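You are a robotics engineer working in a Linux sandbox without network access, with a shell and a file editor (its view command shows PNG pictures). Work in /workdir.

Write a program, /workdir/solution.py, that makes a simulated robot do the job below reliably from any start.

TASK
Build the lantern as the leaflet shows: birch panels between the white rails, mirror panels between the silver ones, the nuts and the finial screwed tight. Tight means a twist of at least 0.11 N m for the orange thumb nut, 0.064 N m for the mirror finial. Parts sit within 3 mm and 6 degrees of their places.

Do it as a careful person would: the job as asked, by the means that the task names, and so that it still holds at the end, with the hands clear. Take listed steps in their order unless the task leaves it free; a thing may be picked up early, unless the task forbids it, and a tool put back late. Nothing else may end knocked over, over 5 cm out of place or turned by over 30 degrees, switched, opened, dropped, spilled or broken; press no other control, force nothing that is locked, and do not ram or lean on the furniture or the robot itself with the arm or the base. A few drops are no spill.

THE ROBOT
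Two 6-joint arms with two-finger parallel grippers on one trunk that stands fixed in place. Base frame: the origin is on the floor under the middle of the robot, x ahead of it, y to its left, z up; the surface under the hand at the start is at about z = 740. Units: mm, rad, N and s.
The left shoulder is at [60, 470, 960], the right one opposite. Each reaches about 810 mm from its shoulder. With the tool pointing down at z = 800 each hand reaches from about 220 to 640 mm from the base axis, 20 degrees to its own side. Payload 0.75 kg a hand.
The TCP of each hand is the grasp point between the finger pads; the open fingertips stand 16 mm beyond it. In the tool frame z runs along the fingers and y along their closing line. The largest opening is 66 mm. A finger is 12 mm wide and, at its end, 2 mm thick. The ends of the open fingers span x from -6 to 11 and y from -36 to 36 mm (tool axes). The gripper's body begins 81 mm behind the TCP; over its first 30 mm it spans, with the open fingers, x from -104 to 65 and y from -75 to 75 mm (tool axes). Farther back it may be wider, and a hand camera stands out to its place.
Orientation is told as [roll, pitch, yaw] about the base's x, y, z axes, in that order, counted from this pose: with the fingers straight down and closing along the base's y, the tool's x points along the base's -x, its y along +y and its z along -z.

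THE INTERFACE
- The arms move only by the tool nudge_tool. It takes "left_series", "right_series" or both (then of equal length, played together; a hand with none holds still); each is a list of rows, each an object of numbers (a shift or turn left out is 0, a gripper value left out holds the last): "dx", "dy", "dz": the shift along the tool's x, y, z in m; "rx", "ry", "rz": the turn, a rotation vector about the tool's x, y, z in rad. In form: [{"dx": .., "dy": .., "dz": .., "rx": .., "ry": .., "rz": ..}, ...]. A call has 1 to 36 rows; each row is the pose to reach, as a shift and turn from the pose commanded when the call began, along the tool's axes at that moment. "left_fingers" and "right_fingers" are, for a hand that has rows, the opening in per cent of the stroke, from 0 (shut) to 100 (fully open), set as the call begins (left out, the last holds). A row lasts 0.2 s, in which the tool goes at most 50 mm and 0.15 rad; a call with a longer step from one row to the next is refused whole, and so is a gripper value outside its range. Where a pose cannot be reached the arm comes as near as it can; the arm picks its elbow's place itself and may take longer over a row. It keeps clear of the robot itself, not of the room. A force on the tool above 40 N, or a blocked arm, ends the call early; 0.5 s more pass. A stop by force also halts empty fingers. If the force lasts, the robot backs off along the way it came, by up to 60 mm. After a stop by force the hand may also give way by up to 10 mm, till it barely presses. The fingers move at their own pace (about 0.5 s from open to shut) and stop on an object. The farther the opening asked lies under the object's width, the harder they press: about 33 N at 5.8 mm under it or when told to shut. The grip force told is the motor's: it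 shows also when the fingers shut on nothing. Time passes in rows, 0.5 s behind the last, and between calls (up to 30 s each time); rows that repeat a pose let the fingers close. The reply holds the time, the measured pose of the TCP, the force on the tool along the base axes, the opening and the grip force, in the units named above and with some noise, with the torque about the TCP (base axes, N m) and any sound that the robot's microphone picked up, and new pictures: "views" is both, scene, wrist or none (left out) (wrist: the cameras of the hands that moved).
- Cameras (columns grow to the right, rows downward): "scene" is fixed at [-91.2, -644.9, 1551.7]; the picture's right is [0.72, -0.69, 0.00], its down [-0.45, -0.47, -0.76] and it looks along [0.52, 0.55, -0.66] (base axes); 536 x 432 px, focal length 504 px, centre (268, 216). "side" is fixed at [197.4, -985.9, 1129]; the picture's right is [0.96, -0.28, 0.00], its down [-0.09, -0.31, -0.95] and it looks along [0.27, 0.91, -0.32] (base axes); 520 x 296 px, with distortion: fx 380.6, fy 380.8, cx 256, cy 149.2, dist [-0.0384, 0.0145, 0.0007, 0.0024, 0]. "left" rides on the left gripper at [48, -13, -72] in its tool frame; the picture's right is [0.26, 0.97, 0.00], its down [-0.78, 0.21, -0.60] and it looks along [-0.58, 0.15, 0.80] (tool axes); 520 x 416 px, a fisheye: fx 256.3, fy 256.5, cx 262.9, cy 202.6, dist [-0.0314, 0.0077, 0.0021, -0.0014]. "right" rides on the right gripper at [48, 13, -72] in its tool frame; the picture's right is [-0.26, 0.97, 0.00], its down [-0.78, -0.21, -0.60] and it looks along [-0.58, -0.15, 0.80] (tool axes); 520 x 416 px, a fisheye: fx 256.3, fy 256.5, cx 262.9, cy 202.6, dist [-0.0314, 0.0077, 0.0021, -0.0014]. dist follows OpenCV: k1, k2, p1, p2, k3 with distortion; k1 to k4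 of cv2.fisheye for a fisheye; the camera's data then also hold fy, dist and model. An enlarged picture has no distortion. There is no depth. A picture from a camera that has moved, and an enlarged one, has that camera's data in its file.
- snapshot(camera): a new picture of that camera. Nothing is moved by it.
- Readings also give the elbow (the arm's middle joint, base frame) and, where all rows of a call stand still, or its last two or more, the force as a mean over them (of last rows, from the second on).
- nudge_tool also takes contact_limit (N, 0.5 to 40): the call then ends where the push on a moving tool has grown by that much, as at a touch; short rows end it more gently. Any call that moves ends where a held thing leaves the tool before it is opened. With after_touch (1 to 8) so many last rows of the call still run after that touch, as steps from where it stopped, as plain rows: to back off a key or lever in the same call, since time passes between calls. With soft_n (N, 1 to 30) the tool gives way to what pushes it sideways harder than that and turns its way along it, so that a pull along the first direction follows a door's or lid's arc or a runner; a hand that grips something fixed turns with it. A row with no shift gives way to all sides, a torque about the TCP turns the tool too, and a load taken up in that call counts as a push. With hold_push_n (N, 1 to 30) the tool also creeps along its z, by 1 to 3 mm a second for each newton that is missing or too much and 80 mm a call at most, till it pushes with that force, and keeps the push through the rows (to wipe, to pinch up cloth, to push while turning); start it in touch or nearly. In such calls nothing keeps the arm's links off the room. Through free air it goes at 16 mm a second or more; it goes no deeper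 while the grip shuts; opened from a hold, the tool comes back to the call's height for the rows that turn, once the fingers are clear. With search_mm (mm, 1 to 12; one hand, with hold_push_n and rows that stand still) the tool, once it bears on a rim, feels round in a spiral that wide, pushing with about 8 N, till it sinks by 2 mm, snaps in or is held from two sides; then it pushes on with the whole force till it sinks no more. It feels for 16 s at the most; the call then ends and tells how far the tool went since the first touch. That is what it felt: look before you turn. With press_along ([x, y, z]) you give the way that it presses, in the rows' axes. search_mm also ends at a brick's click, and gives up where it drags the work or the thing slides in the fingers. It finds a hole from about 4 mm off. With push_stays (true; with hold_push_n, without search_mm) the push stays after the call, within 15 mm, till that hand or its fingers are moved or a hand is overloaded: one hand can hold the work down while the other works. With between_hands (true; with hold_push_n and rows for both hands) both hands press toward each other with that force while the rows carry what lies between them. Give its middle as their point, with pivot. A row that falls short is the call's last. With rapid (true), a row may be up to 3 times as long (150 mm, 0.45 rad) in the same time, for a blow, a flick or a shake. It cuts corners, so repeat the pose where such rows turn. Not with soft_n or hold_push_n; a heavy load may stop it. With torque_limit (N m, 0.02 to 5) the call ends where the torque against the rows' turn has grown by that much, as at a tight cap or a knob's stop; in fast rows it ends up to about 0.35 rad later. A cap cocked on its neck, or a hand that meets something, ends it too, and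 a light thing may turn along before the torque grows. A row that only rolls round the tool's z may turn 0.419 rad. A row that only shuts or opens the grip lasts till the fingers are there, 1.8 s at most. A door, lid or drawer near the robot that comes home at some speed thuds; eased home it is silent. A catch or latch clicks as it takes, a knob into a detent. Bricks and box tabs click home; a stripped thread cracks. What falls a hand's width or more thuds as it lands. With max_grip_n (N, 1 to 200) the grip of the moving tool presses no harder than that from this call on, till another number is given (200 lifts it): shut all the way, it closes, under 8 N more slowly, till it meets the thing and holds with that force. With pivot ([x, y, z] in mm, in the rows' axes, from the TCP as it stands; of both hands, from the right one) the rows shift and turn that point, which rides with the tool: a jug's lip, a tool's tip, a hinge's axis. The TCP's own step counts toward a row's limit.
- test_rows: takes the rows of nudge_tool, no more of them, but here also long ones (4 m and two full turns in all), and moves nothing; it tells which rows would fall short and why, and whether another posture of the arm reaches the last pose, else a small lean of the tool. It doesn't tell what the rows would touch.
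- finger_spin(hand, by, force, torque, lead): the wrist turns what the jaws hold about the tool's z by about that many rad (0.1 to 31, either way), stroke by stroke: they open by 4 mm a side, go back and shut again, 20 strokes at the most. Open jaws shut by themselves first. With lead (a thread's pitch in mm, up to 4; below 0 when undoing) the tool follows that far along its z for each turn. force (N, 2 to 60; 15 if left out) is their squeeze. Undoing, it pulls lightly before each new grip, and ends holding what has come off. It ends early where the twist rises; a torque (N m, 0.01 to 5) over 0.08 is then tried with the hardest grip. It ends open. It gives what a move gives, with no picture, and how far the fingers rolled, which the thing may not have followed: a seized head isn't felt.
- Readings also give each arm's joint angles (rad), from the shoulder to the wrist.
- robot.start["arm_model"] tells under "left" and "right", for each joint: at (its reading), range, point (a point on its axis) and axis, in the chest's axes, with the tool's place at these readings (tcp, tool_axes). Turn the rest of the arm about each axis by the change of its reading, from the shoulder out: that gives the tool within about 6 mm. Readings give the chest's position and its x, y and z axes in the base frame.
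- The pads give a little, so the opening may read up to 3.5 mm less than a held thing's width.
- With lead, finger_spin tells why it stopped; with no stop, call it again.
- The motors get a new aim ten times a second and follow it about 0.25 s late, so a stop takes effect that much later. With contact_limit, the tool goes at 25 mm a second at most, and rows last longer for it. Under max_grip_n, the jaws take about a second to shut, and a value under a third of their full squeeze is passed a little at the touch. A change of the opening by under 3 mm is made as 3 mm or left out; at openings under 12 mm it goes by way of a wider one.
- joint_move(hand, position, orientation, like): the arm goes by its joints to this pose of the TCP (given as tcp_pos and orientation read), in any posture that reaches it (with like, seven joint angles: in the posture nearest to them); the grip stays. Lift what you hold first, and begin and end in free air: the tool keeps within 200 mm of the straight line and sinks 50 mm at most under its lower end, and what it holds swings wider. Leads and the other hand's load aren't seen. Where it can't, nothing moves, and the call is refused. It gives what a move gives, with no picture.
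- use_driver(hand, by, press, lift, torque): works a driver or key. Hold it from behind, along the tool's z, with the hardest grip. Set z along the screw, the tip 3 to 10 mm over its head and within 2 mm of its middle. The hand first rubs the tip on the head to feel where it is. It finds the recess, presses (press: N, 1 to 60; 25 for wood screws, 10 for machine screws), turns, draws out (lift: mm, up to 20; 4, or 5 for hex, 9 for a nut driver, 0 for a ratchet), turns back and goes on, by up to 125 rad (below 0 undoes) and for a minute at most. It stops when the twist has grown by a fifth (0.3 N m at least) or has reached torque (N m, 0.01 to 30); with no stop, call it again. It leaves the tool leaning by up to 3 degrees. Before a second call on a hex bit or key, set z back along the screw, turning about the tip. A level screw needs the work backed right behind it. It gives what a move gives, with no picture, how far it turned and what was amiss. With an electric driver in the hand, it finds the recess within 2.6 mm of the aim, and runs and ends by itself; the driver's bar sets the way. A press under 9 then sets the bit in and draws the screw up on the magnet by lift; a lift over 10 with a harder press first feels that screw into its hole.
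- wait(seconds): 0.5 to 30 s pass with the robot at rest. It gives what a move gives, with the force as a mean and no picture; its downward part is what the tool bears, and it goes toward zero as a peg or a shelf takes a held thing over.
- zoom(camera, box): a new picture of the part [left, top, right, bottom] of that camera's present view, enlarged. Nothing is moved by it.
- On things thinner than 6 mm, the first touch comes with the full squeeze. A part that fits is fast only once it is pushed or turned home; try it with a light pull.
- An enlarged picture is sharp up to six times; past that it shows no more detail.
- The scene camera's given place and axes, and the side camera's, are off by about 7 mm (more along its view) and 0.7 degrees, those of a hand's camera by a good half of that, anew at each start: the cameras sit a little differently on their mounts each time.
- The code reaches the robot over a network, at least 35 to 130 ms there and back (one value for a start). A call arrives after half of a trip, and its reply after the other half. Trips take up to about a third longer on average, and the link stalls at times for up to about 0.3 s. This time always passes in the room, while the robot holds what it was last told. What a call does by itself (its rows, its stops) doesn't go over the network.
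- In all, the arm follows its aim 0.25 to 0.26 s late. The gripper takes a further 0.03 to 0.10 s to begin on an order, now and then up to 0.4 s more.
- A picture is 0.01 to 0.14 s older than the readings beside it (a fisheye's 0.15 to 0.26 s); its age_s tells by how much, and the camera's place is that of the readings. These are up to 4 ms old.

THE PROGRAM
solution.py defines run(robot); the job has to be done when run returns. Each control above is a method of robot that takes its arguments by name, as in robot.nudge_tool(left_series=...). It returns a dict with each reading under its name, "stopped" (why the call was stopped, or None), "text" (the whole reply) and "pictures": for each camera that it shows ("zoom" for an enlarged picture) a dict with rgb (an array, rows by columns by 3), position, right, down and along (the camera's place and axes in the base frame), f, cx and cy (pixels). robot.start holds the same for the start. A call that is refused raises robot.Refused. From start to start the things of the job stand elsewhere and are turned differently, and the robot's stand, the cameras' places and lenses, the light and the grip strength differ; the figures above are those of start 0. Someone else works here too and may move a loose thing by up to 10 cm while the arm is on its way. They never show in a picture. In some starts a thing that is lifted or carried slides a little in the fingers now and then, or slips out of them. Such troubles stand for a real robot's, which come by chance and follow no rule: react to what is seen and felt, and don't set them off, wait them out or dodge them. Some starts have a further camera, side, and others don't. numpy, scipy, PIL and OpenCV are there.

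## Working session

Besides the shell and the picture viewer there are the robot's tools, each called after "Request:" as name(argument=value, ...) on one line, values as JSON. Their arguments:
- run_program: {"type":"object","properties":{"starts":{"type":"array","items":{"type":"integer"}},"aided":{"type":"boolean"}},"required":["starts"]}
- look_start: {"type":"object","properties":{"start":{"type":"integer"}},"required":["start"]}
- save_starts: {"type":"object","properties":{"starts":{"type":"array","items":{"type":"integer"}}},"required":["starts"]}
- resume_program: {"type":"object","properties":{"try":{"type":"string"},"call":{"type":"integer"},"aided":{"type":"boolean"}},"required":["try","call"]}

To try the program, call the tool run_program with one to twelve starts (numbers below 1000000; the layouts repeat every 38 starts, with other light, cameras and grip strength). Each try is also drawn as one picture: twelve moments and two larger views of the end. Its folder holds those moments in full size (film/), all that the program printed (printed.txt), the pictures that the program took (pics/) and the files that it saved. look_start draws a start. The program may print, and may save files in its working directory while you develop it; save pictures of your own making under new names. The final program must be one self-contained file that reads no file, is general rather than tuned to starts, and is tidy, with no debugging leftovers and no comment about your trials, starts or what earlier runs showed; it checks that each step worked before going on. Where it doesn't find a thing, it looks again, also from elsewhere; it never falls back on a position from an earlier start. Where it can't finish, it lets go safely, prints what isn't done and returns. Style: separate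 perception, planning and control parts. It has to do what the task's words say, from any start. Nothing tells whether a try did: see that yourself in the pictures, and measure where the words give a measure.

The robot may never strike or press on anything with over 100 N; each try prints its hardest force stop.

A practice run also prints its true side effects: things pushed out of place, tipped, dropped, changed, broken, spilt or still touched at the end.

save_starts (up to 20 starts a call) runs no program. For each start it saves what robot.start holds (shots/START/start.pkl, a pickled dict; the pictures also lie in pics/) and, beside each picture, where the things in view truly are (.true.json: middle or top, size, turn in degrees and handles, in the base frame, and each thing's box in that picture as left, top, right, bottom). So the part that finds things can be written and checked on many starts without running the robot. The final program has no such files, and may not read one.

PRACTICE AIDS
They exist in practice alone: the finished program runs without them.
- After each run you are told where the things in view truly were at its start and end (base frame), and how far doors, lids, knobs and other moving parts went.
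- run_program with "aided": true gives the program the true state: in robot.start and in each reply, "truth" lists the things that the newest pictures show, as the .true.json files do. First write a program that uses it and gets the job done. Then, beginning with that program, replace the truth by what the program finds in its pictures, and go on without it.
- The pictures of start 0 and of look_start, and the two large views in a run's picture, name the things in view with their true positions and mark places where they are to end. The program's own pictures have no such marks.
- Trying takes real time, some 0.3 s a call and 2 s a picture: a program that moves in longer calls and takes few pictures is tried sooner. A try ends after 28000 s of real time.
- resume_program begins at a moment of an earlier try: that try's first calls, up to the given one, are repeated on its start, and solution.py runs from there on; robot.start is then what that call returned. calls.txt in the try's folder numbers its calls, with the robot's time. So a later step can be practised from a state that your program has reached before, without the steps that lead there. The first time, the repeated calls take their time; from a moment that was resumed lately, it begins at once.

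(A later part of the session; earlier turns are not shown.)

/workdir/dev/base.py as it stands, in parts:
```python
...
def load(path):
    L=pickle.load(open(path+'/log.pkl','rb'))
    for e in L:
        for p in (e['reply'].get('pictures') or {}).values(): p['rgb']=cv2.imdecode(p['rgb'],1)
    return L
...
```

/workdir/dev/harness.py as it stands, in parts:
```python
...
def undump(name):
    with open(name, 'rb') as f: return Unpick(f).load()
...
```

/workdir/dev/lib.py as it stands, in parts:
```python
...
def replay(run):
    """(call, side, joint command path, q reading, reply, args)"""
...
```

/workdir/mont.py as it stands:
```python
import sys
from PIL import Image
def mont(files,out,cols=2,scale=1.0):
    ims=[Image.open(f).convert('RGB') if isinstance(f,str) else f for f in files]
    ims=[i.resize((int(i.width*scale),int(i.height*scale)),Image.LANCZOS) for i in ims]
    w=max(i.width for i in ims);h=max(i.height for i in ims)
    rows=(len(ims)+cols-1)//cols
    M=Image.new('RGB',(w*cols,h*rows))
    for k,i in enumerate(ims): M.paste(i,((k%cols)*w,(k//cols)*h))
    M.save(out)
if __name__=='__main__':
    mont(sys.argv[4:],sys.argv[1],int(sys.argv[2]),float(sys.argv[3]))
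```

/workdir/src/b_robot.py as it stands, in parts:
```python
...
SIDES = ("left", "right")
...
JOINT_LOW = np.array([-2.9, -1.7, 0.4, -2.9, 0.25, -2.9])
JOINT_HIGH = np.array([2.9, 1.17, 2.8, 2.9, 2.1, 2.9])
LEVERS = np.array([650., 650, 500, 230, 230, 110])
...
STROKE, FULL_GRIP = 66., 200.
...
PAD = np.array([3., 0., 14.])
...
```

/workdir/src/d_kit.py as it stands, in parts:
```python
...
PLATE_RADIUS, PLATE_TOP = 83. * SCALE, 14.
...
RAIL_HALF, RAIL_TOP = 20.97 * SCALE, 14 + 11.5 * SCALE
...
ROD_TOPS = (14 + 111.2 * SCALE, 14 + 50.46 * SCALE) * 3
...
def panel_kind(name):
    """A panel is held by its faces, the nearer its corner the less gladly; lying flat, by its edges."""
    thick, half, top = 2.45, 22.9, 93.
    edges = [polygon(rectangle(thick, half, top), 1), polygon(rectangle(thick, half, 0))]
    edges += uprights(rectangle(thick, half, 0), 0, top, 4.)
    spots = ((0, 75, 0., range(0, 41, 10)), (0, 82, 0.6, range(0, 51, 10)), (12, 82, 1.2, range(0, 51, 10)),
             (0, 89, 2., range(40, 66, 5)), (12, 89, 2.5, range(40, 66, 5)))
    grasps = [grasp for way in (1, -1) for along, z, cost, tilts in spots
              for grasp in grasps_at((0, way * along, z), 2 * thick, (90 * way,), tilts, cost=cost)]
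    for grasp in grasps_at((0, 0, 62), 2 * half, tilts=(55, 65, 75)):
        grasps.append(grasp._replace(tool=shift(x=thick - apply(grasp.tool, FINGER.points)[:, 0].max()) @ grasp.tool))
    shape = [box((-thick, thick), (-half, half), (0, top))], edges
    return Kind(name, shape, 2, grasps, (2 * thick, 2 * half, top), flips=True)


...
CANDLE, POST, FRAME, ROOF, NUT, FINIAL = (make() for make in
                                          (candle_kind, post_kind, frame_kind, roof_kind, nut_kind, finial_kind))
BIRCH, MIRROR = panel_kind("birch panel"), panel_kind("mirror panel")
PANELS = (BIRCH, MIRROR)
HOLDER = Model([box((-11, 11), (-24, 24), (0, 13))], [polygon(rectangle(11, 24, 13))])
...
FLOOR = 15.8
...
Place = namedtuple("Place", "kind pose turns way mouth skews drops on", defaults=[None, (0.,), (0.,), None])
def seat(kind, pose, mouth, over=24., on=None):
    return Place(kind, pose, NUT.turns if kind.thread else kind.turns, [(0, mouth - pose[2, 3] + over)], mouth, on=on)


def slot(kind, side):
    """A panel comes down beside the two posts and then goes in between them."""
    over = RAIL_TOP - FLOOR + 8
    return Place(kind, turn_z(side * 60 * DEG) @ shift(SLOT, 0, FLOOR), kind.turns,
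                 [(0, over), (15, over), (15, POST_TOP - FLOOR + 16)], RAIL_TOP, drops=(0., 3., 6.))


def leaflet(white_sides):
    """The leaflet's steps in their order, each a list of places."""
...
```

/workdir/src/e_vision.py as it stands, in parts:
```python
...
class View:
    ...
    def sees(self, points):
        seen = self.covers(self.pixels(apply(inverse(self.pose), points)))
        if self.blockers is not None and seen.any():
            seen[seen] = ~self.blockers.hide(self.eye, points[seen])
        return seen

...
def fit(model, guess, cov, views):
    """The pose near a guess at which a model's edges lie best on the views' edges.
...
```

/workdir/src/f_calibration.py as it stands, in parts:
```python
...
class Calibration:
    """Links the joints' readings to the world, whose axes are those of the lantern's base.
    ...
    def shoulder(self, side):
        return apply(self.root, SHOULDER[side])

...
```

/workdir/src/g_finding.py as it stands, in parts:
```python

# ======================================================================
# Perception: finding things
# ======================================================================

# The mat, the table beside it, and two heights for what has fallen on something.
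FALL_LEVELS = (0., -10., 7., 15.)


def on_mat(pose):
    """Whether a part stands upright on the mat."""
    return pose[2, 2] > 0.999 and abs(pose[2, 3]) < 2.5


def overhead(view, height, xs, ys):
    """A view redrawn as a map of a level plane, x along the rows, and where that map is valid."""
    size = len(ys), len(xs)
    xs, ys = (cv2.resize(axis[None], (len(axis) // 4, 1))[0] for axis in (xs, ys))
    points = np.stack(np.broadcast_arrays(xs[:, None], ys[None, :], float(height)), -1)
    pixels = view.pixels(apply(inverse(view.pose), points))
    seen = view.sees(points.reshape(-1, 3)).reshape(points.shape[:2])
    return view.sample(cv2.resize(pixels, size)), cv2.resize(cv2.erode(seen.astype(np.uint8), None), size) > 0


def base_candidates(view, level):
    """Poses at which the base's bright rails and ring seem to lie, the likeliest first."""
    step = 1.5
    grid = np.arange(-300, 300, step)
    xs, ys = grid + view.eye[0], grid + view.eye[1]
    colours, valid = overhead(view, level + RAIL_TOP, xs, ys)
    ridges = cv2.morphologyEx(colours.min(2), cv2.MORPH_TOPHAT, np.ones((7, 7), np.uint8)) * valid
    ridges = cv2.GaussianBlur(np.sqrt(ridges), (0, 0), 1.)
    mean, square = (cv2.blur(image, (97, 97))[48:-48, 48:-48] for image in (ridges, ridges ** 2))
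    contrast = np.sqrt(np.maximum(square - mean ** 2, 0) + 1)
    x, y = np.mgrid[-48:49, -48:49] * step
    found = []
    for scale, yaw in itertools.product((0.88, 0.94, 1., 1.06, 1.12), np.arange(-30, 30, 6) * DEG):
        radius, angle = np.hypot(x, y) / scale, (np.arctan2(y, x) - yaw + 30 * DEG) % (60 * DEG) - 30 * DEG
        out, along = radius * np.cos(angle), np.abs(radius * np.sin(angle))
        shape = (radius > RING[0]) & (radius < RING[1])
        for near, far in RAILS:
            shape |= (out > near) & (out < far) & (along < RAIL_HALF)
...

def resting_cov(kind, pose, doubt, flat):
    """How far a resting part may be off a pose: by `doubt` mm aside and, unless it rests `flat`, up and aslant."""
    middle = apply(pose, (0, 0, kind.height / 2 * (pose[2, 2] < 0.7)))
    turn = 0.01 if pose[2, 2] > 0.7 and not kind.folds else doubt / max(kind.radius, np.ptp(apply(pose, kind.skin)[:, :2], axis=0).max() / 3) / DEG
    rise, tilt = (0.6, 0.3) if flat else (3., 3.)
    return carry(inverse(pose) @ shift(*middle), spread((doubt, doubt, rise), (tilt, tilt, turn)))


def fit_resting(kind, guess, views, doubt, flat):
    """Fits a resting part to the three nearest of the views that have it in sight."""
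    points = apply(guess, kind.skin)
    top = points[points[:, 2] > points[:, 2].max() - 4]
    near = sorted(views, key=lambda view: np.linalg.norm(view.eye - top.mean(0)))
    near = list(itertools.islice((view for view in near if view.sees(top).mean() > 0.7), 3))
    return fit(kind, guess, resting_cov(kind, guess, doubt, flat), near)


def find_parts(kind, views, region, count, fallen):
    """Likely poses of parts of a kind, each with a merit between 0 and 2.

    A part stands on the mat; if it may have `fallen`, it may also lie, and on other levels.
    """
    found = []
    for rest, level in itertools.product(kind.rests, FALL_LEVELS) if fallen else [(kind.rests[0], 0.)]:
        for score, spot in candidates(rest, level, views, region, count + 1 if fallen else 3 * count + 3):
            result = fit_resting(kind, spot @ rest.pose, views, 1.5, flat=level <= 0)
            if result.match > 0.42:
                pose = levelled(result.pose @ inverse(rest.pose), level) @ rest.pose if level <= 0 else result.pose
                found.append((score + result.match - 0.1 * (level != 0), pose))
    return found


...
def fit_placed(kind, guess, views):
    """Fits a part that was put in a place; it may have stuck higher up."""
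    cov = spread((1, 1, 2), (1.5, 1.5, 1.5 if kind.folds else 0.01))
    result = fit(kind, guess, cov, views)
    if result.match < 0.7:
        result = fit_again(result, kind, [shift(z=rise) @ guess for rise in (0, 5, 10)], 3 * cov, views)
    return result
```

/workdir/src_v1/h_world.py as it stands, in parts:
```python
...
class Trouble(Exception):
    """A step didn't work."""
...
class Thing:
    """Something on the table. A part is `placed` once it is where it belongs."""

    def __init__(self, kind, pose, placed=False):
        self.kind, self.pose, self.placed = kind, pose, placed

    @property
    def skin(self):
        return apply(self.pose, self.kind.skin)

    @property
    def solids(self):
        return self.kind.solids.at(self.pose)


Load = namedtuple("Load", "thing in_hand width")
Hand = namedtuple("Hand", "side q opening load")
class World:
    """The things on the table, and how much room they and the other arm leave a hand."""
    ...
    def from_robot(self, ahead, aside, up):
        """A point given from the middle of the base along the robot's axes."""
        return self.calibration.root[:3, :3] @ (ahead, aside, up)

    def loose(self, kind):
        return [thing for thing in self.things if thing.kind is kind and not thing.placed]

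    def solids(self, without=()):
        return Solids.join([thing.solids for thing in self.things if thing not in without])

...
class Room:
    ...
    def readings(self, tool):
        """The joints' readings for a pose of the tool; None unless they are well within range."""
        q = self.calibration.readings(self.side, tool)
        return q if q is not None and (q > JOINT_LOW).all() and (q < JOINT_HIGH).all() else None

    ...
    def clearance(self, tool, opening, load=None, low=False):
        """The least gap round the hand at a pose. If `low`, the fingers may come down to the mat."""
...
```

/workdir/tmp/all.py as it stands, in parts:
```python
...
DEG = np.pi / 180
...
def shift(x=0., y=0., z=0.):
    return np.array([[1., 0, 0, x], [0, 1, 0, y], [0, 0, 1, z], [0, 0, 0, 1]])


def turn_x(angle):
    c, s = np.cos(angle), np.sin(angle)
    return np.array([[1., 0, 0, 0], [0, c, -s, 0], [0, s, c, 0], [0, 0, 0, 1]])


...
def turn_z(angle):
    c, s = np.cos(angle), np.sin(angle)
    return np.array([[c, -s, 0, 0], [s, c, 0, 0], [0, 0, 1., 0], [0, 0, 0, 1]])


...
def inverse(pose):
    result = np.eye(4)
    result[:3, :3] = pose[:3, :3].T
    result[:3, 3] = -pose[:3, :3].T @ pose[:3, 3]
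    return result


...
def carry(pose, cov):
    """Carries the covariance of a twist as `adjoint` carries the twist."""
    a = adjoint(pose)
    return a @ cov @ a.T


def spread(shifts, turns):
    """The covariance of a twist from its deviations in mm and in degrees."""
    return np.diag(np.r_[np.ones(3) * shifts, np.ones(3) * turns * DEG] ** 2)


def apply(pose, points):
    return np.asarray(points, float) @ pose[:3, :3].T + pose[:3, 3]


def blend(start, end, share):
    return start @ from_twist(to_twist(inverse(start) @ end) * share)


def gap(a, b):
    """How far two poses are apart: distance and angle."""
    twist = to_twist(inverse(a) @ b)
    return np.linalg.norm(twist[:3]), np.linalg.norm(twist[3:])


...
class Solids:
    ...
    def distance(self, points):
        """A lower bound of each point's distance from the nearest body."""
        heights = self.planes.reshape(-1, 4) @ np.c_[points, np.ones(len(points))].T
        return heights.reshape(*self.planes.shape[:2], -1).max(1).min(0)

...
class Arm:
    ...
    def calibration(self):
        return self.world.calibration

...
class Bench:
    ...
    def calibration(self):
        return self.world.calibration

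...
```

```bash
cd /workdir && python3 - <<'E'
s=open('src/g_finding.py').read()
a=s.index('def resting_cov('); b=s.index('def find_parts(')
s=s[:a]+'''def resting_cov(kind, pose, doubt, flat):
    """How far a resting part may be off a pose: by `doubt` mm aside and, unless it rests `flat`, up and aslant."""
    points = apply(pose, kind.skin)
    low, high = points.min(0), points.max(0)
    rise, tilt = (0.6, 0.3) if flat else (3., 3.)
    cov = spread((doubt, doubt, rise), (tilt, tilt, 2 * doubt / (high - low)[:2].max() / DEG))
    return carry(inverse(pose) @ shift(*(low + high)[:2] / 2, low[2]), cov)


def fit_resting(kind, guess, views, doubt, flat):
    """Fits a resting part to the three nearest of the views that have it in sight."""
    points = apply(guess, kind.lasting[:, :3])
    near = sorted(views, key=lambda view: np.linalg.norm(view.eye - points.mean(0)))
    near = list(itertools.islice((view for view in near if view.sees(points).mean() > 0.7), 3))
    return fit(kind, guess, resting_cov(kind, guess, doubt, flat), near)


'''+s[b:]
s=s.replace("cov = spread((1, 1, 2), (1.5, 1.5, 1.5 if kind.folds else 0.01))","cov = spread((1, 1, 2), 1.5)")
open('src/g_finding.py','w').write(s)

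def sub(path, old, new):
    s=open(path).read(); assert s.count(old)==1,(path,old[:50],s.count(old)); open(path,'w').write(s.replace(old,new))
# ---- world
sub('src/h_world.py','''    """Something on the table. A part is `placed` once it is where it belongs."""''','''    """Something on the table. It is `placed` once it is a part of the lantern."""''')
sub('src/h_world.py','Load = namedtuple("Load", "thing in_hand width")','Load = namedtuple("Load", "thing in_hand grasp")')
sub('src/h_world.py','''    def solids(self, without=()):
''','''    def placed(self, kind=None):
        return [thing for thing in self.things if thing.placed and kind in (None, thing.kind)]

    def solids(self, without=()):
''')
sub('src/d_kit.py','over = RAIL_TOP - FLOOR + 8','over = RAIL_TOP - FLOOR + 10')
open('src/i_grasps.py','w').write('''

# ======================================================================
# Planning: which hand takes a part, and how
# ======================================================================

# How a hand stands at a place: the part's pose and the tool's, the open fingers' width and, on a
# thread, the angle through which it can turn from there.
Stance = namedtuple("Stance", "cost side grasp pose tool opening sweep", defaults=[0.])
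Move = namedtuple("Move", "cost thing take place put")
# By how much the open fingers are wider than the part, and the least gap that they leave to anything.
Leeway = namedtuple("Leeway", "play gap")

TO_TAKE, TO_TAKE_WEDGED = Leeway(18., 2.), Leeway(8., -3.)
TO_LEAVE, TO_LEAVE_AS_HELD = Leeway(10., 0.8), Leeway(10., -1.)
WORST_COST, DETOUR_COST = 16., 2.
SWEEP_STEP, LEAST_SWEEP = 10 * DEG, 40 * DEG


def along(pose, aside, up):
    """The shift that takes a part from its place to a point of the way out."""
    return shift(*aside * pose[:3, 0] + [0, 0, up])


def strain(q):
    """How awkward a posture is: stretched out, twisted, or with the wrist nearly straight."""
    return max(0., 0.95 - q[2]) * 3 + max(0., 0.6 - q[4]) * 4 + abs(q[3]) * 0.4 + abs(q[5]) * 0.15


def least_gap(room, tools, opening, enough):
    """The least gap round the hand along straight lines through some poses."""
    least = np.inf
    for start, end in zip(tools, tools[1:]):
        done, length = 0., gap(start, end)[0]
        while least >= enough and done < length:
            here = room.clearance(blend(start, end, done / length), opening, low=True)
            least, done = min(least, here), done + max(5., 1.5 * here)
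    return least


def plain_stances(room, place, grasp, opening):
    """The stances at a place that the arm can reach."""
    for turn, skew, drop in itertools.product(place.turns, place.skews, place.drops):
        pose = shift(z=drop) @ place.pose @ turn
        tool = pose @ grasp.tool @ shift(*PAD) @ turn_x(skew) @ shift(*-PAD)
        low = room.readings(tool)
        high = None if low is None else room.readings(along(pose, *place.way[-1]) @ tool)
        if high is not None and np.abs(high - low).max() < 1.:
            yield Stance(max(strain(low), strain(high)) + abs(skew) * 12 + drop / 3, room.side, grasp, pose, tool, opening)


def sweeping_stances(room, place, grasp):
    """The stances on a thread from which the hand can turn clockwise through a free sweep."""
    kind, count = place.kind, round(2 * np.pi / SWEEP_STEP)
    opening = 2 * kind.radius + TO_LEAVE.play + 2
    poses = [place.pose @ turn_z(-step * SWEEP_STEP) for step in range(count)]
    postures = []
    for tool in (pose @ grasp.tool for pose in poses):
        q, high = room.readings(tool), room.readings(shift(z=place.way[-1][1]) @ tool)
        good = q is not None and high is not None and q[2] > 0.55 and q[4] > 0.45 and abs(q[5]) < 2.75
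        postures.append(q if good and room.clearance(shift(z=2) @ tool, opening, low=True) > 2.5 else None)
    joined = [a is not None and b is not None and np.abs(a - b).max() < 0.5
              for a, b in zip(postures, postures[1:] + postures[:1])]
    period = round(count / kind.folds) if kind.folds else 1
    for first in (step for step in range(count) if joined[step] and not joined[step - 1]):
        steps = (joined * 2).index(False, first) - first
        pose, sweep = poses[(first + steps % period // 2) % count], (steps - steps % period) * SWEEP_STEP
        if sweep >= LEAST_SWEEP:
            yield Stance(3 / sweep, room.side, grasp, pose, pose @ grasp.tool, opening, sweep)


def stance(room, place, grasp, leeway, limit=np.inf):
    """The best way to stand at a place with a grasp, at a cost under a limit; None if there is none."""
    if place.kind.thread and place.mouth:
        options = sweeping_stances(room, place, grasp)
    else:
        options = plain_stances(room, place, grasp, min(grasp.width + leeway.play, STROKE))
    best = None
    for option in sorted(options, key=lambda option: option.cost):
        if option.cost >= limit:
            break
        tool = option.tool
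        least = least_gap(room, [tool, shift(z=place.way[-1][1]) @ tool], option.opening, leeway.gap)
        if least >= leeway.gap and len(place.way) > 1:
            tools = [tool] + [along(option.pose, *step) @ tool for step in place.way]
            least = min(least, least_gap(room, tools, grasp.width, leeway.gap))
        cost = option.cost + max(0., 7 - least) * 0.15 + max(0., 2 - least)
        if least >= leeway.gap and cost < limit:
            best, limit = option._replace(cost=cost), cost
    return best


def plan_move(rooms, starts, place, leeway, limit):
    """The easiest way for one hand to carry a part to a place; `starts` maps parts to their places."""
    best = None
    for grasp, room in itertools.product(place.kind.grasps, rooms):
        if grasp.cost >= limit:
            break
        put = stance(room, place, grasp, TO_LEAVE, limit - grasp.cost)
        for thing, start in starts.items() if put else ():
            take = stance(room, start, grasp, leeway, 2 * (limit - grasp.cost - put.cost))
            if take:
                limit = grasp.cost + put.cost + take.cost / 2
                best = Move(limit, thing, take, place, put)
    return best


def stopovers(world, kind):
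    """Free places on the mat where a part may stand till it is taken anew, those that suit both arms first."""
    solids = world.solids()
    spots = [world.from_robot(ahead, aside, 0) for ahead in range(-135, 100, 35) for aside in range(-280, 281, 35)
             if ahead - kind.radius > World.MAT_NEAR]
    spots = [spot for spot in spots if solids.distance(np.array([spot + [0, 0, 5]]))[0] > kind.radius + 38]
    spots.sort(key=lambda spot: max(np.linalg.norm(spot - world.calibration.shoulder(side)) for side in SIDES))
    yaws = np.arange(0, 360 / kind.folds, 30) * DEG if kind.folds else [0.]
    return [Place(kind, shift(*spot) @ turn_z(yaw), kind.turns, [(0, 45)]) for spot in spots[:12:2] for yaw in yaws]


def in_lantern(pose):
    return np.hypot(*pose[:2, 3]) < PLATE_RADIUS


def pickup(kind, pose):
    """Where a loose part is, as a place to take it from. A panel may be taken askew from its holder."""
    turns = kind.turns if pose[2, 2] > 0.7 else kind.lying_turns
    if in_lantern(pose):
        return Place(kind, pose, turns, [(0, max(30., ROD_TOPS[0] + 5 - pose[2, 3]))])
    if kind in PANELS and on_mat(pose):
        return Place(kind, pose, turns, [(0, 36)], skews=np.array([0, -4, 4, -8, 8]) * DEG)
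    return Place(kind, pose, turns, [(0, 50)])


def plan_detour(rooms, world, starts, seat, leeway, limit):
    """The first leg of the easiest way to a seat by a stopover. Its cost is that of both legs."""
    best = None
    for stop in stopovers(world, seat.kind):
        second = plan_move(rooms, {None: stop}, seat, TO_TAKE, limit - 0.5)
        first = second and plan_move(rooms, starts, stop, leeway, limit - second.cost)
        if first:
            best = first._replace(cost=first.cost + second.cost)
            limit = best.cost - 0.5
    return best


def plan_next(world, seat):
    """Which loose part goes to a seat, and its next move: straight there if that is easy enough."""
    rooms, things = [world.room(side) for side in SIDES], world.loose(seat.kind)
    in_the_way = [thing for thing in things if in_lantern(thing.pose)]
    starts = {thing: pickup(thing.kind, thing.pose) for thing in in_the_way or things}
    for leeway in (TO_TAKE, TO_TAKE_WEDGED):
        best = plan_move(rooms, starts, seat, leeway, WORST_COST)
        if best is None or best.cost > DETOUR_COST + 1.2:
            best = plan_detour(rooms, world, starts, seat, leeway, best.cost - DETOUR_COST if best else WORST_COST) or best
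        if best:
            return best
    raise Trouble("no way to bring the %s to its place" % seat.kind.name)


def plan_put(world, side, load, places):
    """The first of some places to which a hand can bring what it holds, and its stance there."""
    room, grasp = world.room(side), load.grasp._replace(tool=inverse(load.in_hand))
    for place in places:
        put = stance(room, place, grasp, TO_LEAVE_AS_HELD)
        if put:
            return place, put
    raise Trouble("no place for the %s as it is held" % load.thing.kind.name)
''')
E
cat > dev/layouts.py <<'E'
import json
LAY=json.load(open('/workdir/tmp/layouts.json'))
def layout(s,o=None):
    o0,T=LAY[str(s)]; d=np.zeros(2) if o is None else np.array(o)-o0; o=np.array(o0)+d; cal=Calibration(shift(441+o[0],-16+o[1],750)@turn_z(60*DEG)); w=World(cal)
    def add(kind,x,y,yaw=0): w.things.append(Thing(kind,cal.root@shift(x,y,750)@turn_z(yaw*DEG)))
    for x,y in ((315,135),(315,215),(315,295),(375,175),(375,255),(375,335)): add(POST,x+o[0],y+o[1])
    for y in (145,235,325):
        add(BIRCH,470+o[0],y+o[1]); add(MIRROR,555+o[0],y+40+o[1]); add(HOLDER,470+o[0],y+o[1]); add(HOLDER,555+o[0],y+40+o[1])
    for y in (-255,-305,-355): add(NUT,315+o[0],y+o[1])
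    add(FINIAL,385+o[0],-280+o[1],7*s)
    for k,n in ((CANDLE,'battery candle'),(FRAME,'top frame'),(ROOF,'lantern roof')): p=T[n][0]; add(k,p[0]+d[0],p[1]+d[1],*p[2:])
    return w
E
cat > tmp/p1.py <<'E'
exec(open('/workdir/dev/lib.py').read()); exec(open('/workdir/dev/layouts.py').read())
def ds(m):
    st=m.take
    return '%s%d%s'%(st.side[0],round(np.arccos(-st.grasp.tool[2,2])/DEG),'r' if st.grasp.tool[2,0]>1e-3 else '')+('s' if gap(st.pose@st.grasp.tool,st.tool)[1]>.01 else '')+('d%d'%round(m.put.pose[2,3]-m.place.pose[2,3]) if m.put.pose[2,3]>m.place.pose[2,3]+1 else '')+('w%d'%round(m.put.sweep/DEG) if m.put.sweep else '')
for a in sys.argv[1].split(','):
    s,*o=[int(x) for x in a.split(':')]
    w=layout(s,o or None); t0=time.time(); out=[]
    for step in leaflet([1,3,5]):
        out.append('|')
        for st in sorted(step,key=lambda st:-st.pose[:3,3]@w.from_robot(1,0,0)):
            t1=time.time()
            for k in range(3):
                try: m=plan_next(w,st); th=m.thing
                except Trouble: out.append('--'); th=w.loose(st.kind)[0]; break
                stop=m.place is not st
                out.append(ds(m)+':%.1f'%m.cost+('+' if stop else ''))
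                if not stop: break
                th.pose=m.put.pose
            if time.time()-t1>4: out.append('(%.0fs)'%(time.time()-t1))
            th.pose,th.placed=st.pose,True
    print(a,o or LAY[str(s)][0],*out,'t%.0f'%(time.time()-t0),flush=True)
E
cd /workdir; (OMP_NUM_THREADS=1 timeout 500 python3 tmp/p1.py 0,5,3 > tmp/o1.txt 2>&1 &  OMP_NUM_THREADS=1 timeout 500 python3 tmp/p1.py 18,14,9 > tmp/o2.txt 2>&1; wait); cat tmp/o1.txt tmp/o2.txt
```

```text
0 [0, 0] | l20:0.9 | r30:0.7 l20:0.9 l20:0.4 l40:1.7 l10:0.2 l30:0.9 | l30:3.4 l10:1.1 l30:2.3 | l20:1.0 l10:1.2+ r10:0.8 l20:0.9 | r10:0.4 | r20w130:2.6 r30w90:3.5 r10w300:1.7 | r20:0.6 | r20w90:2.3 t10
5 [100, 50] | r10:2.7+ l20:2.5 | r50:3.4 l30:1.6 l20:0.8 l40:2.0 l20:0.4 l30:0.9 | l60d6:9.6 (4s) l20:2.0 l30:2.7 | l30s:2.7 l10s:4.8+ r40:3.6 (10s) l20s:2.9 | r40:1.6 | r10:6.7+ l40w40:6.4 r10:2.7+ l20w120:2.3 r30w110:3.0 | r40:2.1 | r20:4.3+ l40w90:3.8 (4s) t25
3 [0, 150] | l10:0.5 | l20:0.4 l10:0.3 l10:0.3 l10:0.3 l10:0.3 l10:0.3 | l10:0.5 l10:0.6 l10:0.4 | l10:0.3 l10:0.9 l10:0.5 | r40:2.2 | l20w180:1.8 l30w130:2.7 r30w80:3.6 | l10:1.0 | l30w180:1.8 t5
18 [100, 0] | r20r:3.9 | r40:1.8 l40:2.1 l30:1.0 l20:0.8+ r20:0.4 l20:0.6 l40:1.9 | -- (9s) l20:4.2+ r40:3.7 (11s) l40:4.5 | l30:3.7 l20s:4.1+ r30:2.4 (8s) l30s:4.5 (7s) | r30:1.3 | r40w80:4.4 r10:3.6+ l30w100:3.2 r20w140:2.4 | r30:1.6 | r40w90:3.3 t43
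14 [50, -50] | r10:0.9 | r30:0.7 r30:1.6 l30:1.0 r40:1.9 l20:0.8 l40:2.0 | l10:3.8+ r30:3.3 (7s) l10:1.4+ r20:1.0 l20:1.3+ r10:0.7 | l30:3.0 l20:1.7+ r20:0.8 l30:3.6 (6s) | r10:0.4 | r20w110:2.6 r30w100:3.3 r10w310:1.6 | r20:0.4 | r10w90:2.3 t24
9 [-50, 50] | r20:1.2 | l20:0.9 l10:0.2 l10:0.3 l20:0.5 l10:0.3 l10:0.3 | l20:0.9 l10:0.6 l10:0.7 | l10:0.4 l10:1.3+ r20:0.8 l10:0.5 | r20:0.6 | r30w140:2.7 r30w80:3.7 r10w300:1.7 | r20:0.6 | r20w90:2.3 t8
```

```bash
cd /workdir && cat > tmp/p2.py <<'E'
exec(open('/workdir/dev/lib.py').read()); exec(open('/workdir/dev/layouts.py').read())
s,*o=[int(x) for x in sys.argv[1].split(':')]
w=layout(s,o or None); steps=leaflet([1,3,5])
for step in steps[:2]:
    for st in step: th=w.loose(st.kind)[0]; th.pose,th.placed=st.pose,True
st=sorted(steps[2],key=lambda st:-st.pose[:3,3]@w.from_robot(1,0,0))[0]
for side in SIDES:
  room=w.room(side)
  for g in BIRCH.grasps:
    if g.width>10: continue
    for turn in st.turns:
      out=[]
      for drop in st.drops:
        pose=shift(z=drop)@st.pose@turn; tool=pose@g.tool
        lo=w.calibration.readings(side,tool); hi=w.calibration.readings(side,along(pose,*st.way[-1])@tool)
        if lo is not None and hi is not None: out.append('d%d q2 %.2f %.2f q4 %.2f gap %.1f'%(drop,lo[2],hi[2],lo[4],least_gap(room,[tool,shift(z=100)@tool],15,-9)))
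      if out and g.tool[2,0]<1e-3: print(side,round(np.arccos(-g.tool[2,2])/DEG),apply(g.tool,PAD),*out,sep=' | ')
E
python3 tmp/p2.py 18; echo; python3 tmp/p2.py 18:100:-50; python3 -c "
import json; L=json.load(open('/workdir/tmp/layouts.json')); print([L[k][0] for k in L])"
```

```text
right | 60 | [ 0.  0. 89.] | d0 q2 0.43 0.49 q4 1.11 gap 2.6 | d3 q2 0.43 0.48 q4 1.11 gap 2.5 | d6 q2 0.43 0.46 q4 1.12 gap 3.9
right | 65 | [ 0.  0. 89.] | d0 q2 0.52 0.62 q4 1.08 gap 2.5 | d3 q2 0.52 0.61 q4 1.09 gap 2.6 | d6 q2 0.52 0.60 q4 1.09 gap 2.5
right | 65 | [  0. -12.  89.] | d0 q2 0.39 0.52 q4 1.10 gap 3.7 | d3 q2 0.39 0.51 q4 1.10 gap 3.6 | d6 q2 0.39 0.50 q4 1.10 gap 4.7

right | 50 | [ 0.  0. 82.] | d0 q2 0.65 0.62 q4 1.13 gap 2.7 | d3 q2 0.65 0.61 q4 1.13 gap 2.6 | d6 q2 0.65 0.60 q4 1.14 gap 3.5
right | 50 | [  0. -12.  82.] | d0 q2 0.57 0.53 q4 1.14 gap 3.9 | d3 q2 0.57 0.52 q4 1.15 gap 5.2 | d6 q2 0.57 0.51 q4 1.15 gap 5.7
right | 45 | [ 0.  0. 89.] | d0 q2 0.54 0.40 q4 1.19 gap 5.0 | d3 q2 0.54 0.38 q4 1.20 gap 6.7 | d6 q2 0.53 0.34 q4 1.20 gap 7.5
right | 50 | [ 0.  0. 89.] | d0 q2 0.65 0.59 q4 1.14 gap 3.7 | d3 q2 0.65 0.58 q4 1.14 gap 5.0 | d6 q2 0.64 0.57 q4 1.15 gap 7.3
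right | 55 | [ 0.  0. 89.] | d0 q2 0.72 0.71 q4 1.11 gap 2.5 | d3 q2 0.72 0.70 q4 1.11 gap 3.7 | d6 q2 0.72 0.69 q4 1.12 gap 5.6
right | 50 | [  0. -12.  89.] | d0 q2 0.57 0.50 q4 1.15 gap 5.7 | d3 q2 0.56 0.48 q4 1.16 gap 5.9 | d6 q2 0.56 0.47 q4 1.16 gap 5.9
right | 55 | [  0. -12.  89.] | d0 q2 0.66 0.65 q4 1.11 gap 5.5 | d3 q2 0.65 0.64 q4 1.11 gap 5.4 | d6 q2 0.65 0.62 q4 1.12 gap 6.4
right | 60 | [ 0.  0. 89.] | d0 q2 0.77 0.23 q4 1.10 gap 2.6
right | 60 | [ 0.  0. 89.] | d0 q2 0.77 0.80 q4 1.10 gap 2.6 | d3 q2 0.77 0.79 q4 1.10 gap 2.5 | d6 q2 0.77 0.79 q4 1.10 gap 3.9
right | 60 | [  0. -12.  89.] | d0 q2 0.72 0.74 q4 1.09 gap 3.6 | d3 q2 0.72 0.74 q4 1.10 gap 4.9 | d6 q2 0.72 0.73 q4 1.10 gap 6.9
right | 65 | [ 0.  0. 89.] | d0 q2 0.81 0.48 q4 1.10 gap 2.5 | d3 q2 0.81 0.47 q4 1.10 gap 2.6 | d6 q2 0.81 0.46 q4 1.11 gap 2.5
right | 65 | [ 0.  0. 89.] | d0 q2 0.81 0.87 q4 1.10 gap 2.5 | d3 q2 0.81 0.86 q4 1.10 gap 2.6 | d6 q2 0.81 0.86 q4 1.11 gap 2.5
right | 65 | [ 0. 12. 89.] | d0 q2 0.76 0.35 q4 1.09 gap 3.7 | d3 q2 0.76 0.33 q4 1.10 gap 3.6 | d6 q2 0.76 0.30 q4 1.10 gap 4.7
right | 65 | [  0. -12.  89.] | d0 q2 0.76 0.82 q4 1.09 gap 3.7 | d3 q2 0.76 0.81 q4 1.10 gap 3.6 | d6 q2 0.76 0.81 q4 1.10 gap 4.7
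[[0, 0], [0, -50], [50, 0], [0, 150], [0, 100], [100, 50], [50, 0], [0, 100], [0, -50], [-50, 50], [50, 0], [50, 100], [0, 0], [50, 0], [50, -50], [50, 50], [50, 0], [0, 50], [100, 0], [50, 100]]
```

```bash
cd /workdir && cat >> tmp/p2.py <<'E'
print()
room=w.room('right')
for g in BIRCH.grasps:
    p=stance(room,st,g,TO_LEAVE._replace(gap=-5))
    if p:
        tools=[p.tool]+[along(p.pose,*s)@p.tool for s in st.way]
        print(round(np.arccos(-g.tool[2,2])/DEG),apply(g.tool,PAD),'%.1f %.1f'%(g.cost,p.cost),p.pose[2,3],[round(least_gap(room,t,g.width,-9),1) for t in zip(tools,tools[1:])], sum(stance(room,s,g,TO_TAKE) is not None for s in stopovers(w,BIRCH)))
E
python3 tmp/p2.py 18 | tail -n +4; python3 tmp/p2.py 18:100:-50 | sed -n '/^$/,$p'
```

```text
50 [ 0.  0. 82.] 2.4 5.3 21.8 [np.float64(1.2), np.float64(6.3), np.float64(6.3)] 19
50 [  0. -12.  82.] 3.0 2.6 15.8 [np.float64(1.9), np.float64(6.8), np.float64(6.8)] 21
45 [ 0.  0. 89.] 3.4 2.7 15.8 [np.float64(2.8), np.float64(9.5), np.float64(9.5)] 24
50 [ 0.  0. 82.] 3.6 8.0 21.8 [np.float64(-1.3), np.float64(2.1), np.float64(2.1)] 17
50 [ 0.  0. 89.] 3.8 2.3 15.8 [np.float64(2.0), np.float64(7.2), np.float64(7.2)] 21
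50 [  0. -12.  82.] 4.2 4.9 21.8 [np.float64(1.7), np.float64(6.3), np.float64(6.3)] 16
55 [ 0.  0. 89.] 4.3 3.0 18.8 [np.float64(2.6), np.float64(7.5), np.float64(7.5)] 19
50 [  0. -12.  89.] 4.3 2.3 15.8 [np.float64(3.8), np.float64(12.9), np.float64(12.9)] 22
45 [ 0.  0. 89.] 4.6 3.7 18.8 [np.float64(2.4), np.float64(8.2), np.float64(8.2)] 19
55 [  0. -12.  89.] 4.8 2.0 15.8 [np.float64(3.6), np.float64(9.6), np.float64(9.6)] 20
60 [ 0.  0. 89.] 4.9 3.9 21.8 [np.float64(2.5), np.float64(8.0), np.float64(8.0)] 18
50 [ 0.  0. 89.] 5.0 4.3 21.8 [np.float64(2.4), np.float64(8.6), np.float64(8.6)] 18
60 [  0. -12.  89.] 5.4 2.6 15.8 [np.float64(1.6), np.float64(6.1), np.float64(6.1)] 17
55 [ 0.  0. 89.] 5.5 4.4 21.8 [np.float64(1.7), np.float64(6.3), np.float64(6.3)] 17
50 [  0. -12.  89.] 5.5 2.5 15.8 [np.float64(2.4), np.float64(7.2), np.float64(7.2)] 18
65 [ 0.  0. 89.] 5.6 5.8 21.8 [np.float64(1.2), np.float64(5.6), np.float64(5.6)] 14
65 [ 0.  0. 89.] 5.6 4.9 21.8 [np.float64(1.2), np.float64(5.6), np.float64(5.6)] 14
55 [  0. -12.  89.] 6.0 3.2 18.8 [np.float64(2.1), np.float64(6.6), np.float64(6.6)] 17
60 [ 0.  0. 89.] 6.1 6.3 21.8 [np.float64(-0.1), np.float64(3.8), np.float64(3.8)] 16
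65 [  0. -12.  89.] 6.1 3.8 21.8 [np.float64(3.6), np.float64(8.4), np.float64(8.4)] 15
60 [  0. -12.  89.] 6.6 4.3 21.8 [np.float64(1.8), np.float64(6.0), np.float64(6.0)] 16
65 [ 0.  0. 89.] 6.8 9.3 18.8 [np.float64(-2.8), np.float64(-1.7), np.float64(-1.7)] 15
65 [ 0.  0. 89.] 6.8 8.4 18.8 [np.float64(-2.8), np.float64(-1.7), np.float64(-1.7)] 15
65 [ 0. 12. 89.] 7.3 8.1 18.8 [np.float64(-1.5), np.float64(-0.5), np.float64(-0.5)] 15
65 [  0. -12.  89.] 7.3 7.0 18.8 [np.float64(-1.5), np.float64(-0.5), np.float64(-0.5)] 15
```

```bash
cd /workdir && python3 tmp/p2.py 18; cat > tmp/p3.py <<'E'
exec(open('/workdir/tmp/p2.py').read().split('for side in SIDES')[0])
room=w.room('right')
for g in BIRCH.grasps:
  for turn in st.turns:
    pose=st.pose@turn; tool=pose@g.tool
    lo=w.calibration.readings('right',tool); hi=w.calibration.readings('right',along(pose,*st.way[-1])@tool)
    if lo is not None and hi is not None and g.width<10: print(round(np.arccos(-g.tool[2,2])/DEG),apply(g.tool,PAD),g.tool[2,0]>0,lo,hi)
E
python3 tmp/p3.py 18
```

```text
right | 60 | [ 0.  0. 89.] | d0 q2 0.43 0.49 q4 1.11 gap 2.6 | d3 q2 0.43 0.48 q4 1.11 gap 2.5 | d6 q2 0.43 0.46 q4 1.12 gap 3.9
right | 65 | [ 0.  0. 89.] | d0 q2 0.52 0.62 q4 1.08 gap 2.5 | d3 q2 0.52 0.61 q4 1.09 gap 2.6 | d6 q2 0.52 0.60 q4 1.09 gap 2.5
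right | 65 | [  0. -12.  89.] | d0 q2 0.39 0.52 q4 1.10 gap 3.7 | d3 q2 0.39 0.51 q4 1.10 gap 3.6 | d6 q2 0.39 0.50 q4 1.10 gap 4.7

60 [ 0.  0. 89.] False [ 0.47  1.26  0.43  1.04  1.11 -1.43] [ 0.48  1.04  0.49  0.98  1.19 -1.28]
55 [ 0.  0. 89.] True [0.48 1.3  0.31 0.91 1.17 1.83] [0.49 1.11 0.33 0.86 1.27 1.98]
65 [ 0.  0. 89.] False [ 0.45  1.24  0.52  1.17  1.08 -1.55] [ 0.46  1.01  0.62  1.11  1.13 -1.41]
60 [ 0.  0. 89.] True [0.46 1.25 0.47 1.05 1.1  1.68] [0.47 1.03 0.54 0.99 1.17 1.83]
65 [  0. -12.  89.] False [ 0.47  1.31  0.39  1.14  1.1  -1.47] [ 0.48  1.06  0.52  1.09  1.14 -1.35]
60 [  0. -12.  89.] True [0.48 1.36 0.25 1.   1.15 1.8 ] [0.49 1.09 0.41 0.96 1.19 1.9 ]
65 [ 0.  0. 89.] True [0.45 1.24 0.54 1.18 1.08 1.57] [0.46 1.   0.65 1.12 1.13 1.71]
65 [  0. -12.  89.] True [0.47 1.3  0.42 1.15 1.09 1.64] [0.48 1.04 0.56 1.1  1.13 1.76]
```

```bash
cd /workdir && python3 -c "
import pickle
s=pickle.load(open('shots/0/start.pkl','rb')); m=s['arm_model']['right']
print([j['range'] for j in m['joints']] if 'joints' in m else m)"; cat > tmp/q2.py <<'E'
exec(open('/workdir/dev/lib.py').read())
for run in sorted(glob.glob('/workdir/runs/01[35]*')):
    R=replay(run); print(run[-12:], 'max cmd q1 %.3f read %.3f'%(max(r[2][:,1].max() for r in R),max(r[3][1] for r in R)),'min q2 %.3f'%min(r[3][2] for r in R), 'min q4 %.2f'%min(r[3][4] for r in R), undump(sorted(glob.glob(run+'/cp*'))[-1]).world.calibration.values[[1,19]]*1e3 if 0 else '')
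E
python3 tmp/q2.py
```

```text
{'at': [0.79116, 0.44488, 0.0, 1.26048, 0.00227, 1.45403, 0.78645], 'range': [[-3.05433, 3.05433], [-1.81514, 1.22173], [0.0, 0.0], [0.03491, 3.10669], [-3.05433, 3.05433], [-1.8326, 2.19911], [-3.05433, 3.05433]], 'point': [[60.0, -470.0, -48.1], [60.0, -470.0, 0.0], [60.0, -470.0, 0.0], [188.5, -340.0, 245.2], [327.9, -199.0, 218.4], [397.6, -128.5, 204.9], [396.1, -129.7, 100.2]], 'axis': [[0.0, 0.0, 1.0], [-0.7112, 0.703, 0.0], [0.0, 0.0, 0.0], [-0.7112, 0.703, 0.0], [0.6967, 0.7047, -0.1341], [-0.7109, 0.7033, 0.0023], [-0.0141, -0.011, -0.9998]], 'slides': [False, False, False, False, False, False, False], 'tcp': [394.8, -130.7, 5.2], 'tool_axes': [[-0.9999, -0.0036, 0.0134], [-0.0037, 0.9999, -0.0109], [-0.0133, -0.011, -0.9999]]}
/013_start38 max cmd q1 0.906 read 0.906 min q2 0.643 min q4 0.33 
/013_start40 max cmd q1 1.126 read 1.140 min q2 0.485 min q4 0.37 
/013_start41 max cmd q1 1.110 read 1.114 min q2 0.548 min q4 0.33 
/013_start45 max cmd q1 0.945 read 0.953 min q2 0.553 min q4 0.38 
/013_start47 max cmd q1 0.951 read 0.953 min q2 0.527 min q4 0.27 
/013_start52 max cmd q1 0.986 read 0.988 min q2 0.497 min q4 0.35 
s/015_start0 max cmd q1 0.747 read 0.751 min q2 0.599 min q4 0.33 
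015_start114 max cmd q1 1.000 read 1.011 min q2 0.604 min q4 0.33 
/015_start38 max cmd q1 0.766 read 0.764 min q2 0.625 min q4 0.32 
/015_start76 max cmd q1 1.000 read 1.020 min q2 0.527 min q4 0.33 
```

```bash
cd /workdir && python3 - <<'E'
def sub(path, old, new):
    s=open(path).read(); assert s.count(old)==1,(path,old[:50],s.count(old)); open(path,'w').write(s.replace(old,new))
sub('src/b_robot.py','JOINT_HIGH = np.array([2.9, 1.17,','JOINT_HIGH = np.array([2.9, 1.215,')
sub('src/d_kit.py','(12, 89, 2.5, range(40, 66, 5)))','(12, 89, 2.5, range(40, 66, 5)),\n             (0, 92, 4., (60, 65, 70)), (-6, 92, 4., (60, 65, 70)))')
sub('src/i_grasps.py','''    return max(0., 0.95 - q[2]) * 3 +''','''    return max(0., q[1] - 1.13) * 20 + max(0., 0.95 - q[2]) * 3 +''')
sub('src/i_grasps.py','WORST_COST, DETOUR_COST = 16., 2.','WORST_COST, DETOUR_COST = 20., 2.')
sub('src/i_grasps.py','q[2] > 0.55 and q[4] > 0.45','q[1] < 1.18 and q[2] > 0.55 and q[4] > 0.4')
E
cat > tmp/p4.py <<'E'
exec(open('/workdir/tmp/p2.py').read().split('for side in SIDES')[0])
room=w.room('right')
for off in (-.02,0,.02):
  w.calibration.values[19]=off; print(off)
  for g in BIRCH.grasps:
    p=stance(room,st,g,TO_LEAVE)
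    if p:
        tools=[p.tool]+[along(p.pose,*s)@p.tool for s in st.way]
        print(round(np.arccos(-g.tool[2,2])/DEG),apply(g.tool,PAD),'%.1f %.1f'%(g.cost,p.cost),p.pose[2,3],room.readings(p.tool)[1:3].round(3),np.round([least_gap(room,t,g.width,-9) for t in zip(tools,tools[1:])],1))
E
python3 tmp/p4.py 18
cat > tmp/p5.py <<'E'
exec(open('/workdir/dev/lib.py').read()); exec(open('/workdir/dev/layouts.py').read())
w=layout(5); steps=leaflet([1,3,5])
for step in steps[:5]:
    for st in step: th=w.loose(st.kind)[0]; th.pose,th.placed=st.pose,True
st=sorted(steps[5],key=lambda st:-st.pose[:3,3]@w.from_robot(1,0,0))[0]
room=w.room('left')
for g in NUT.grasps:
    if g.tool[2,0]>1e-3: continue
    t=round(np.arccos(-g.tool[2,2])/DEG); out=[]
    for a in range(0,360,10):
        tool=st.pose@turn_z(a*DEG)@g.tool; q=w.calibration.readings('left',tool)
        if q is not None: out.append('%d:%.2f/%.2f/%.2f/%.0f'%(a,q[1],q[2],q[4],room.clearance(shift(z=2)@tool,33,low=True)))
    print(t,*out)
E
python3 tmp/p5.py
```

```text
-0.02
0
60 [ 0.  6. 92.] 6.9 6.4 21.8 [1.21 0.5 ] [2.  8.9 8.9]
65 [ 0.  6. 92.] 7.6 6.0 21.8 [1.2  0.57] [2.  7.1 7.1]
60 [ 0.  6. 92.] 8.1 6.9 21.8 [1.21 0.53] [1.4 5.6 5.6]
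70 [ 0.  6. 92.] 8.5 7.1 21.8 [1.21 0.62] [1.1 5.2 5.2]
0.02
65 [ 0.  0. 89.] 5.6 7.3 21.8 [1.21 0.53] [1.2 5.6 5.6]
60 [ 0.  6. 92.] 6.9 5.8 18.8 [1.2 0.5] [1.4 6.1 6.1]
65 [ 0.  0. 92.] 7.6 6.1 21.8 [1.2  0.53] [2.5 8.5 8.5]
65 [ 0.  6. 92.] 7.6 5.6 21.8 [1.18 0.57] [2.  7.1 7.1]
60 [ 0.  0. 92.] 8.1 6.5 21.8 [1.21 0.47] [2.4 6.7 6.7]
60 [ 0.  6. 92.] 8.1 6.5 21.8 [1.19 0.53] [1.4 5.6 5.6]
70 [ 0.  0. 92.] 8.5 6.2 21.8 [1.21 0.58] [2.  6.1 6.1]
70 [ 0.  6. 92.] 8.5 6.7 21.8 [1.19 0.62] [1.1 5.2 5.2]
10
20
0
30
40 230:1.17/0.35/1.07/3 240:1.03/0.61/0.87/4 250:0.98/0.71/0.77/4 260:0.97/0.74/0.74/4 270:0.99/0.70/0.79/4 280:1.05/0.58/0.90/4
0
50 220:1.13/0.51/1.00/4 230:0.99/0.79/0.75/4 240:0.92/0.93/0.57/4 250:0.88/1.01/0.43/4 260:0.87/1.03/0.38/4 270:0.88/1.00/0.45/4 280:0.93/0.91/0.60/4 290:1.01/0.74/0.80/3 300:1.19/0.38/1.07/4
60 220:1.06/0.76/0.86/-3 230:0.95/0.98/0.62/-9 240:0.88/1.11/0.41/-8 250:0.84/1.19/0.20/-4 260:0.83/1.21/0.07/-4 270:0.85/1.18/0.24/-4 280:0.89/1.09/0.45/-4 290:0.97/0.94/0.67/-9 300:1.09/0.69/0.91/-8
70 210:1.27/0.45/1.09/-2 220:1.06/0.87/0.84/-12 230:0.95/1.09/0.63/-16 240:0.89/1.22/0.45/-17 250:0.85/1.30/0.29/-17 260:0.84/1.32/0.23/-16 270:0.86/1.28/0.32/-17 280:0.90/1.20/0.49/-17 290:0.97/1.05/0.68/-18 300:1.09/0.81/0.89/-15
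```

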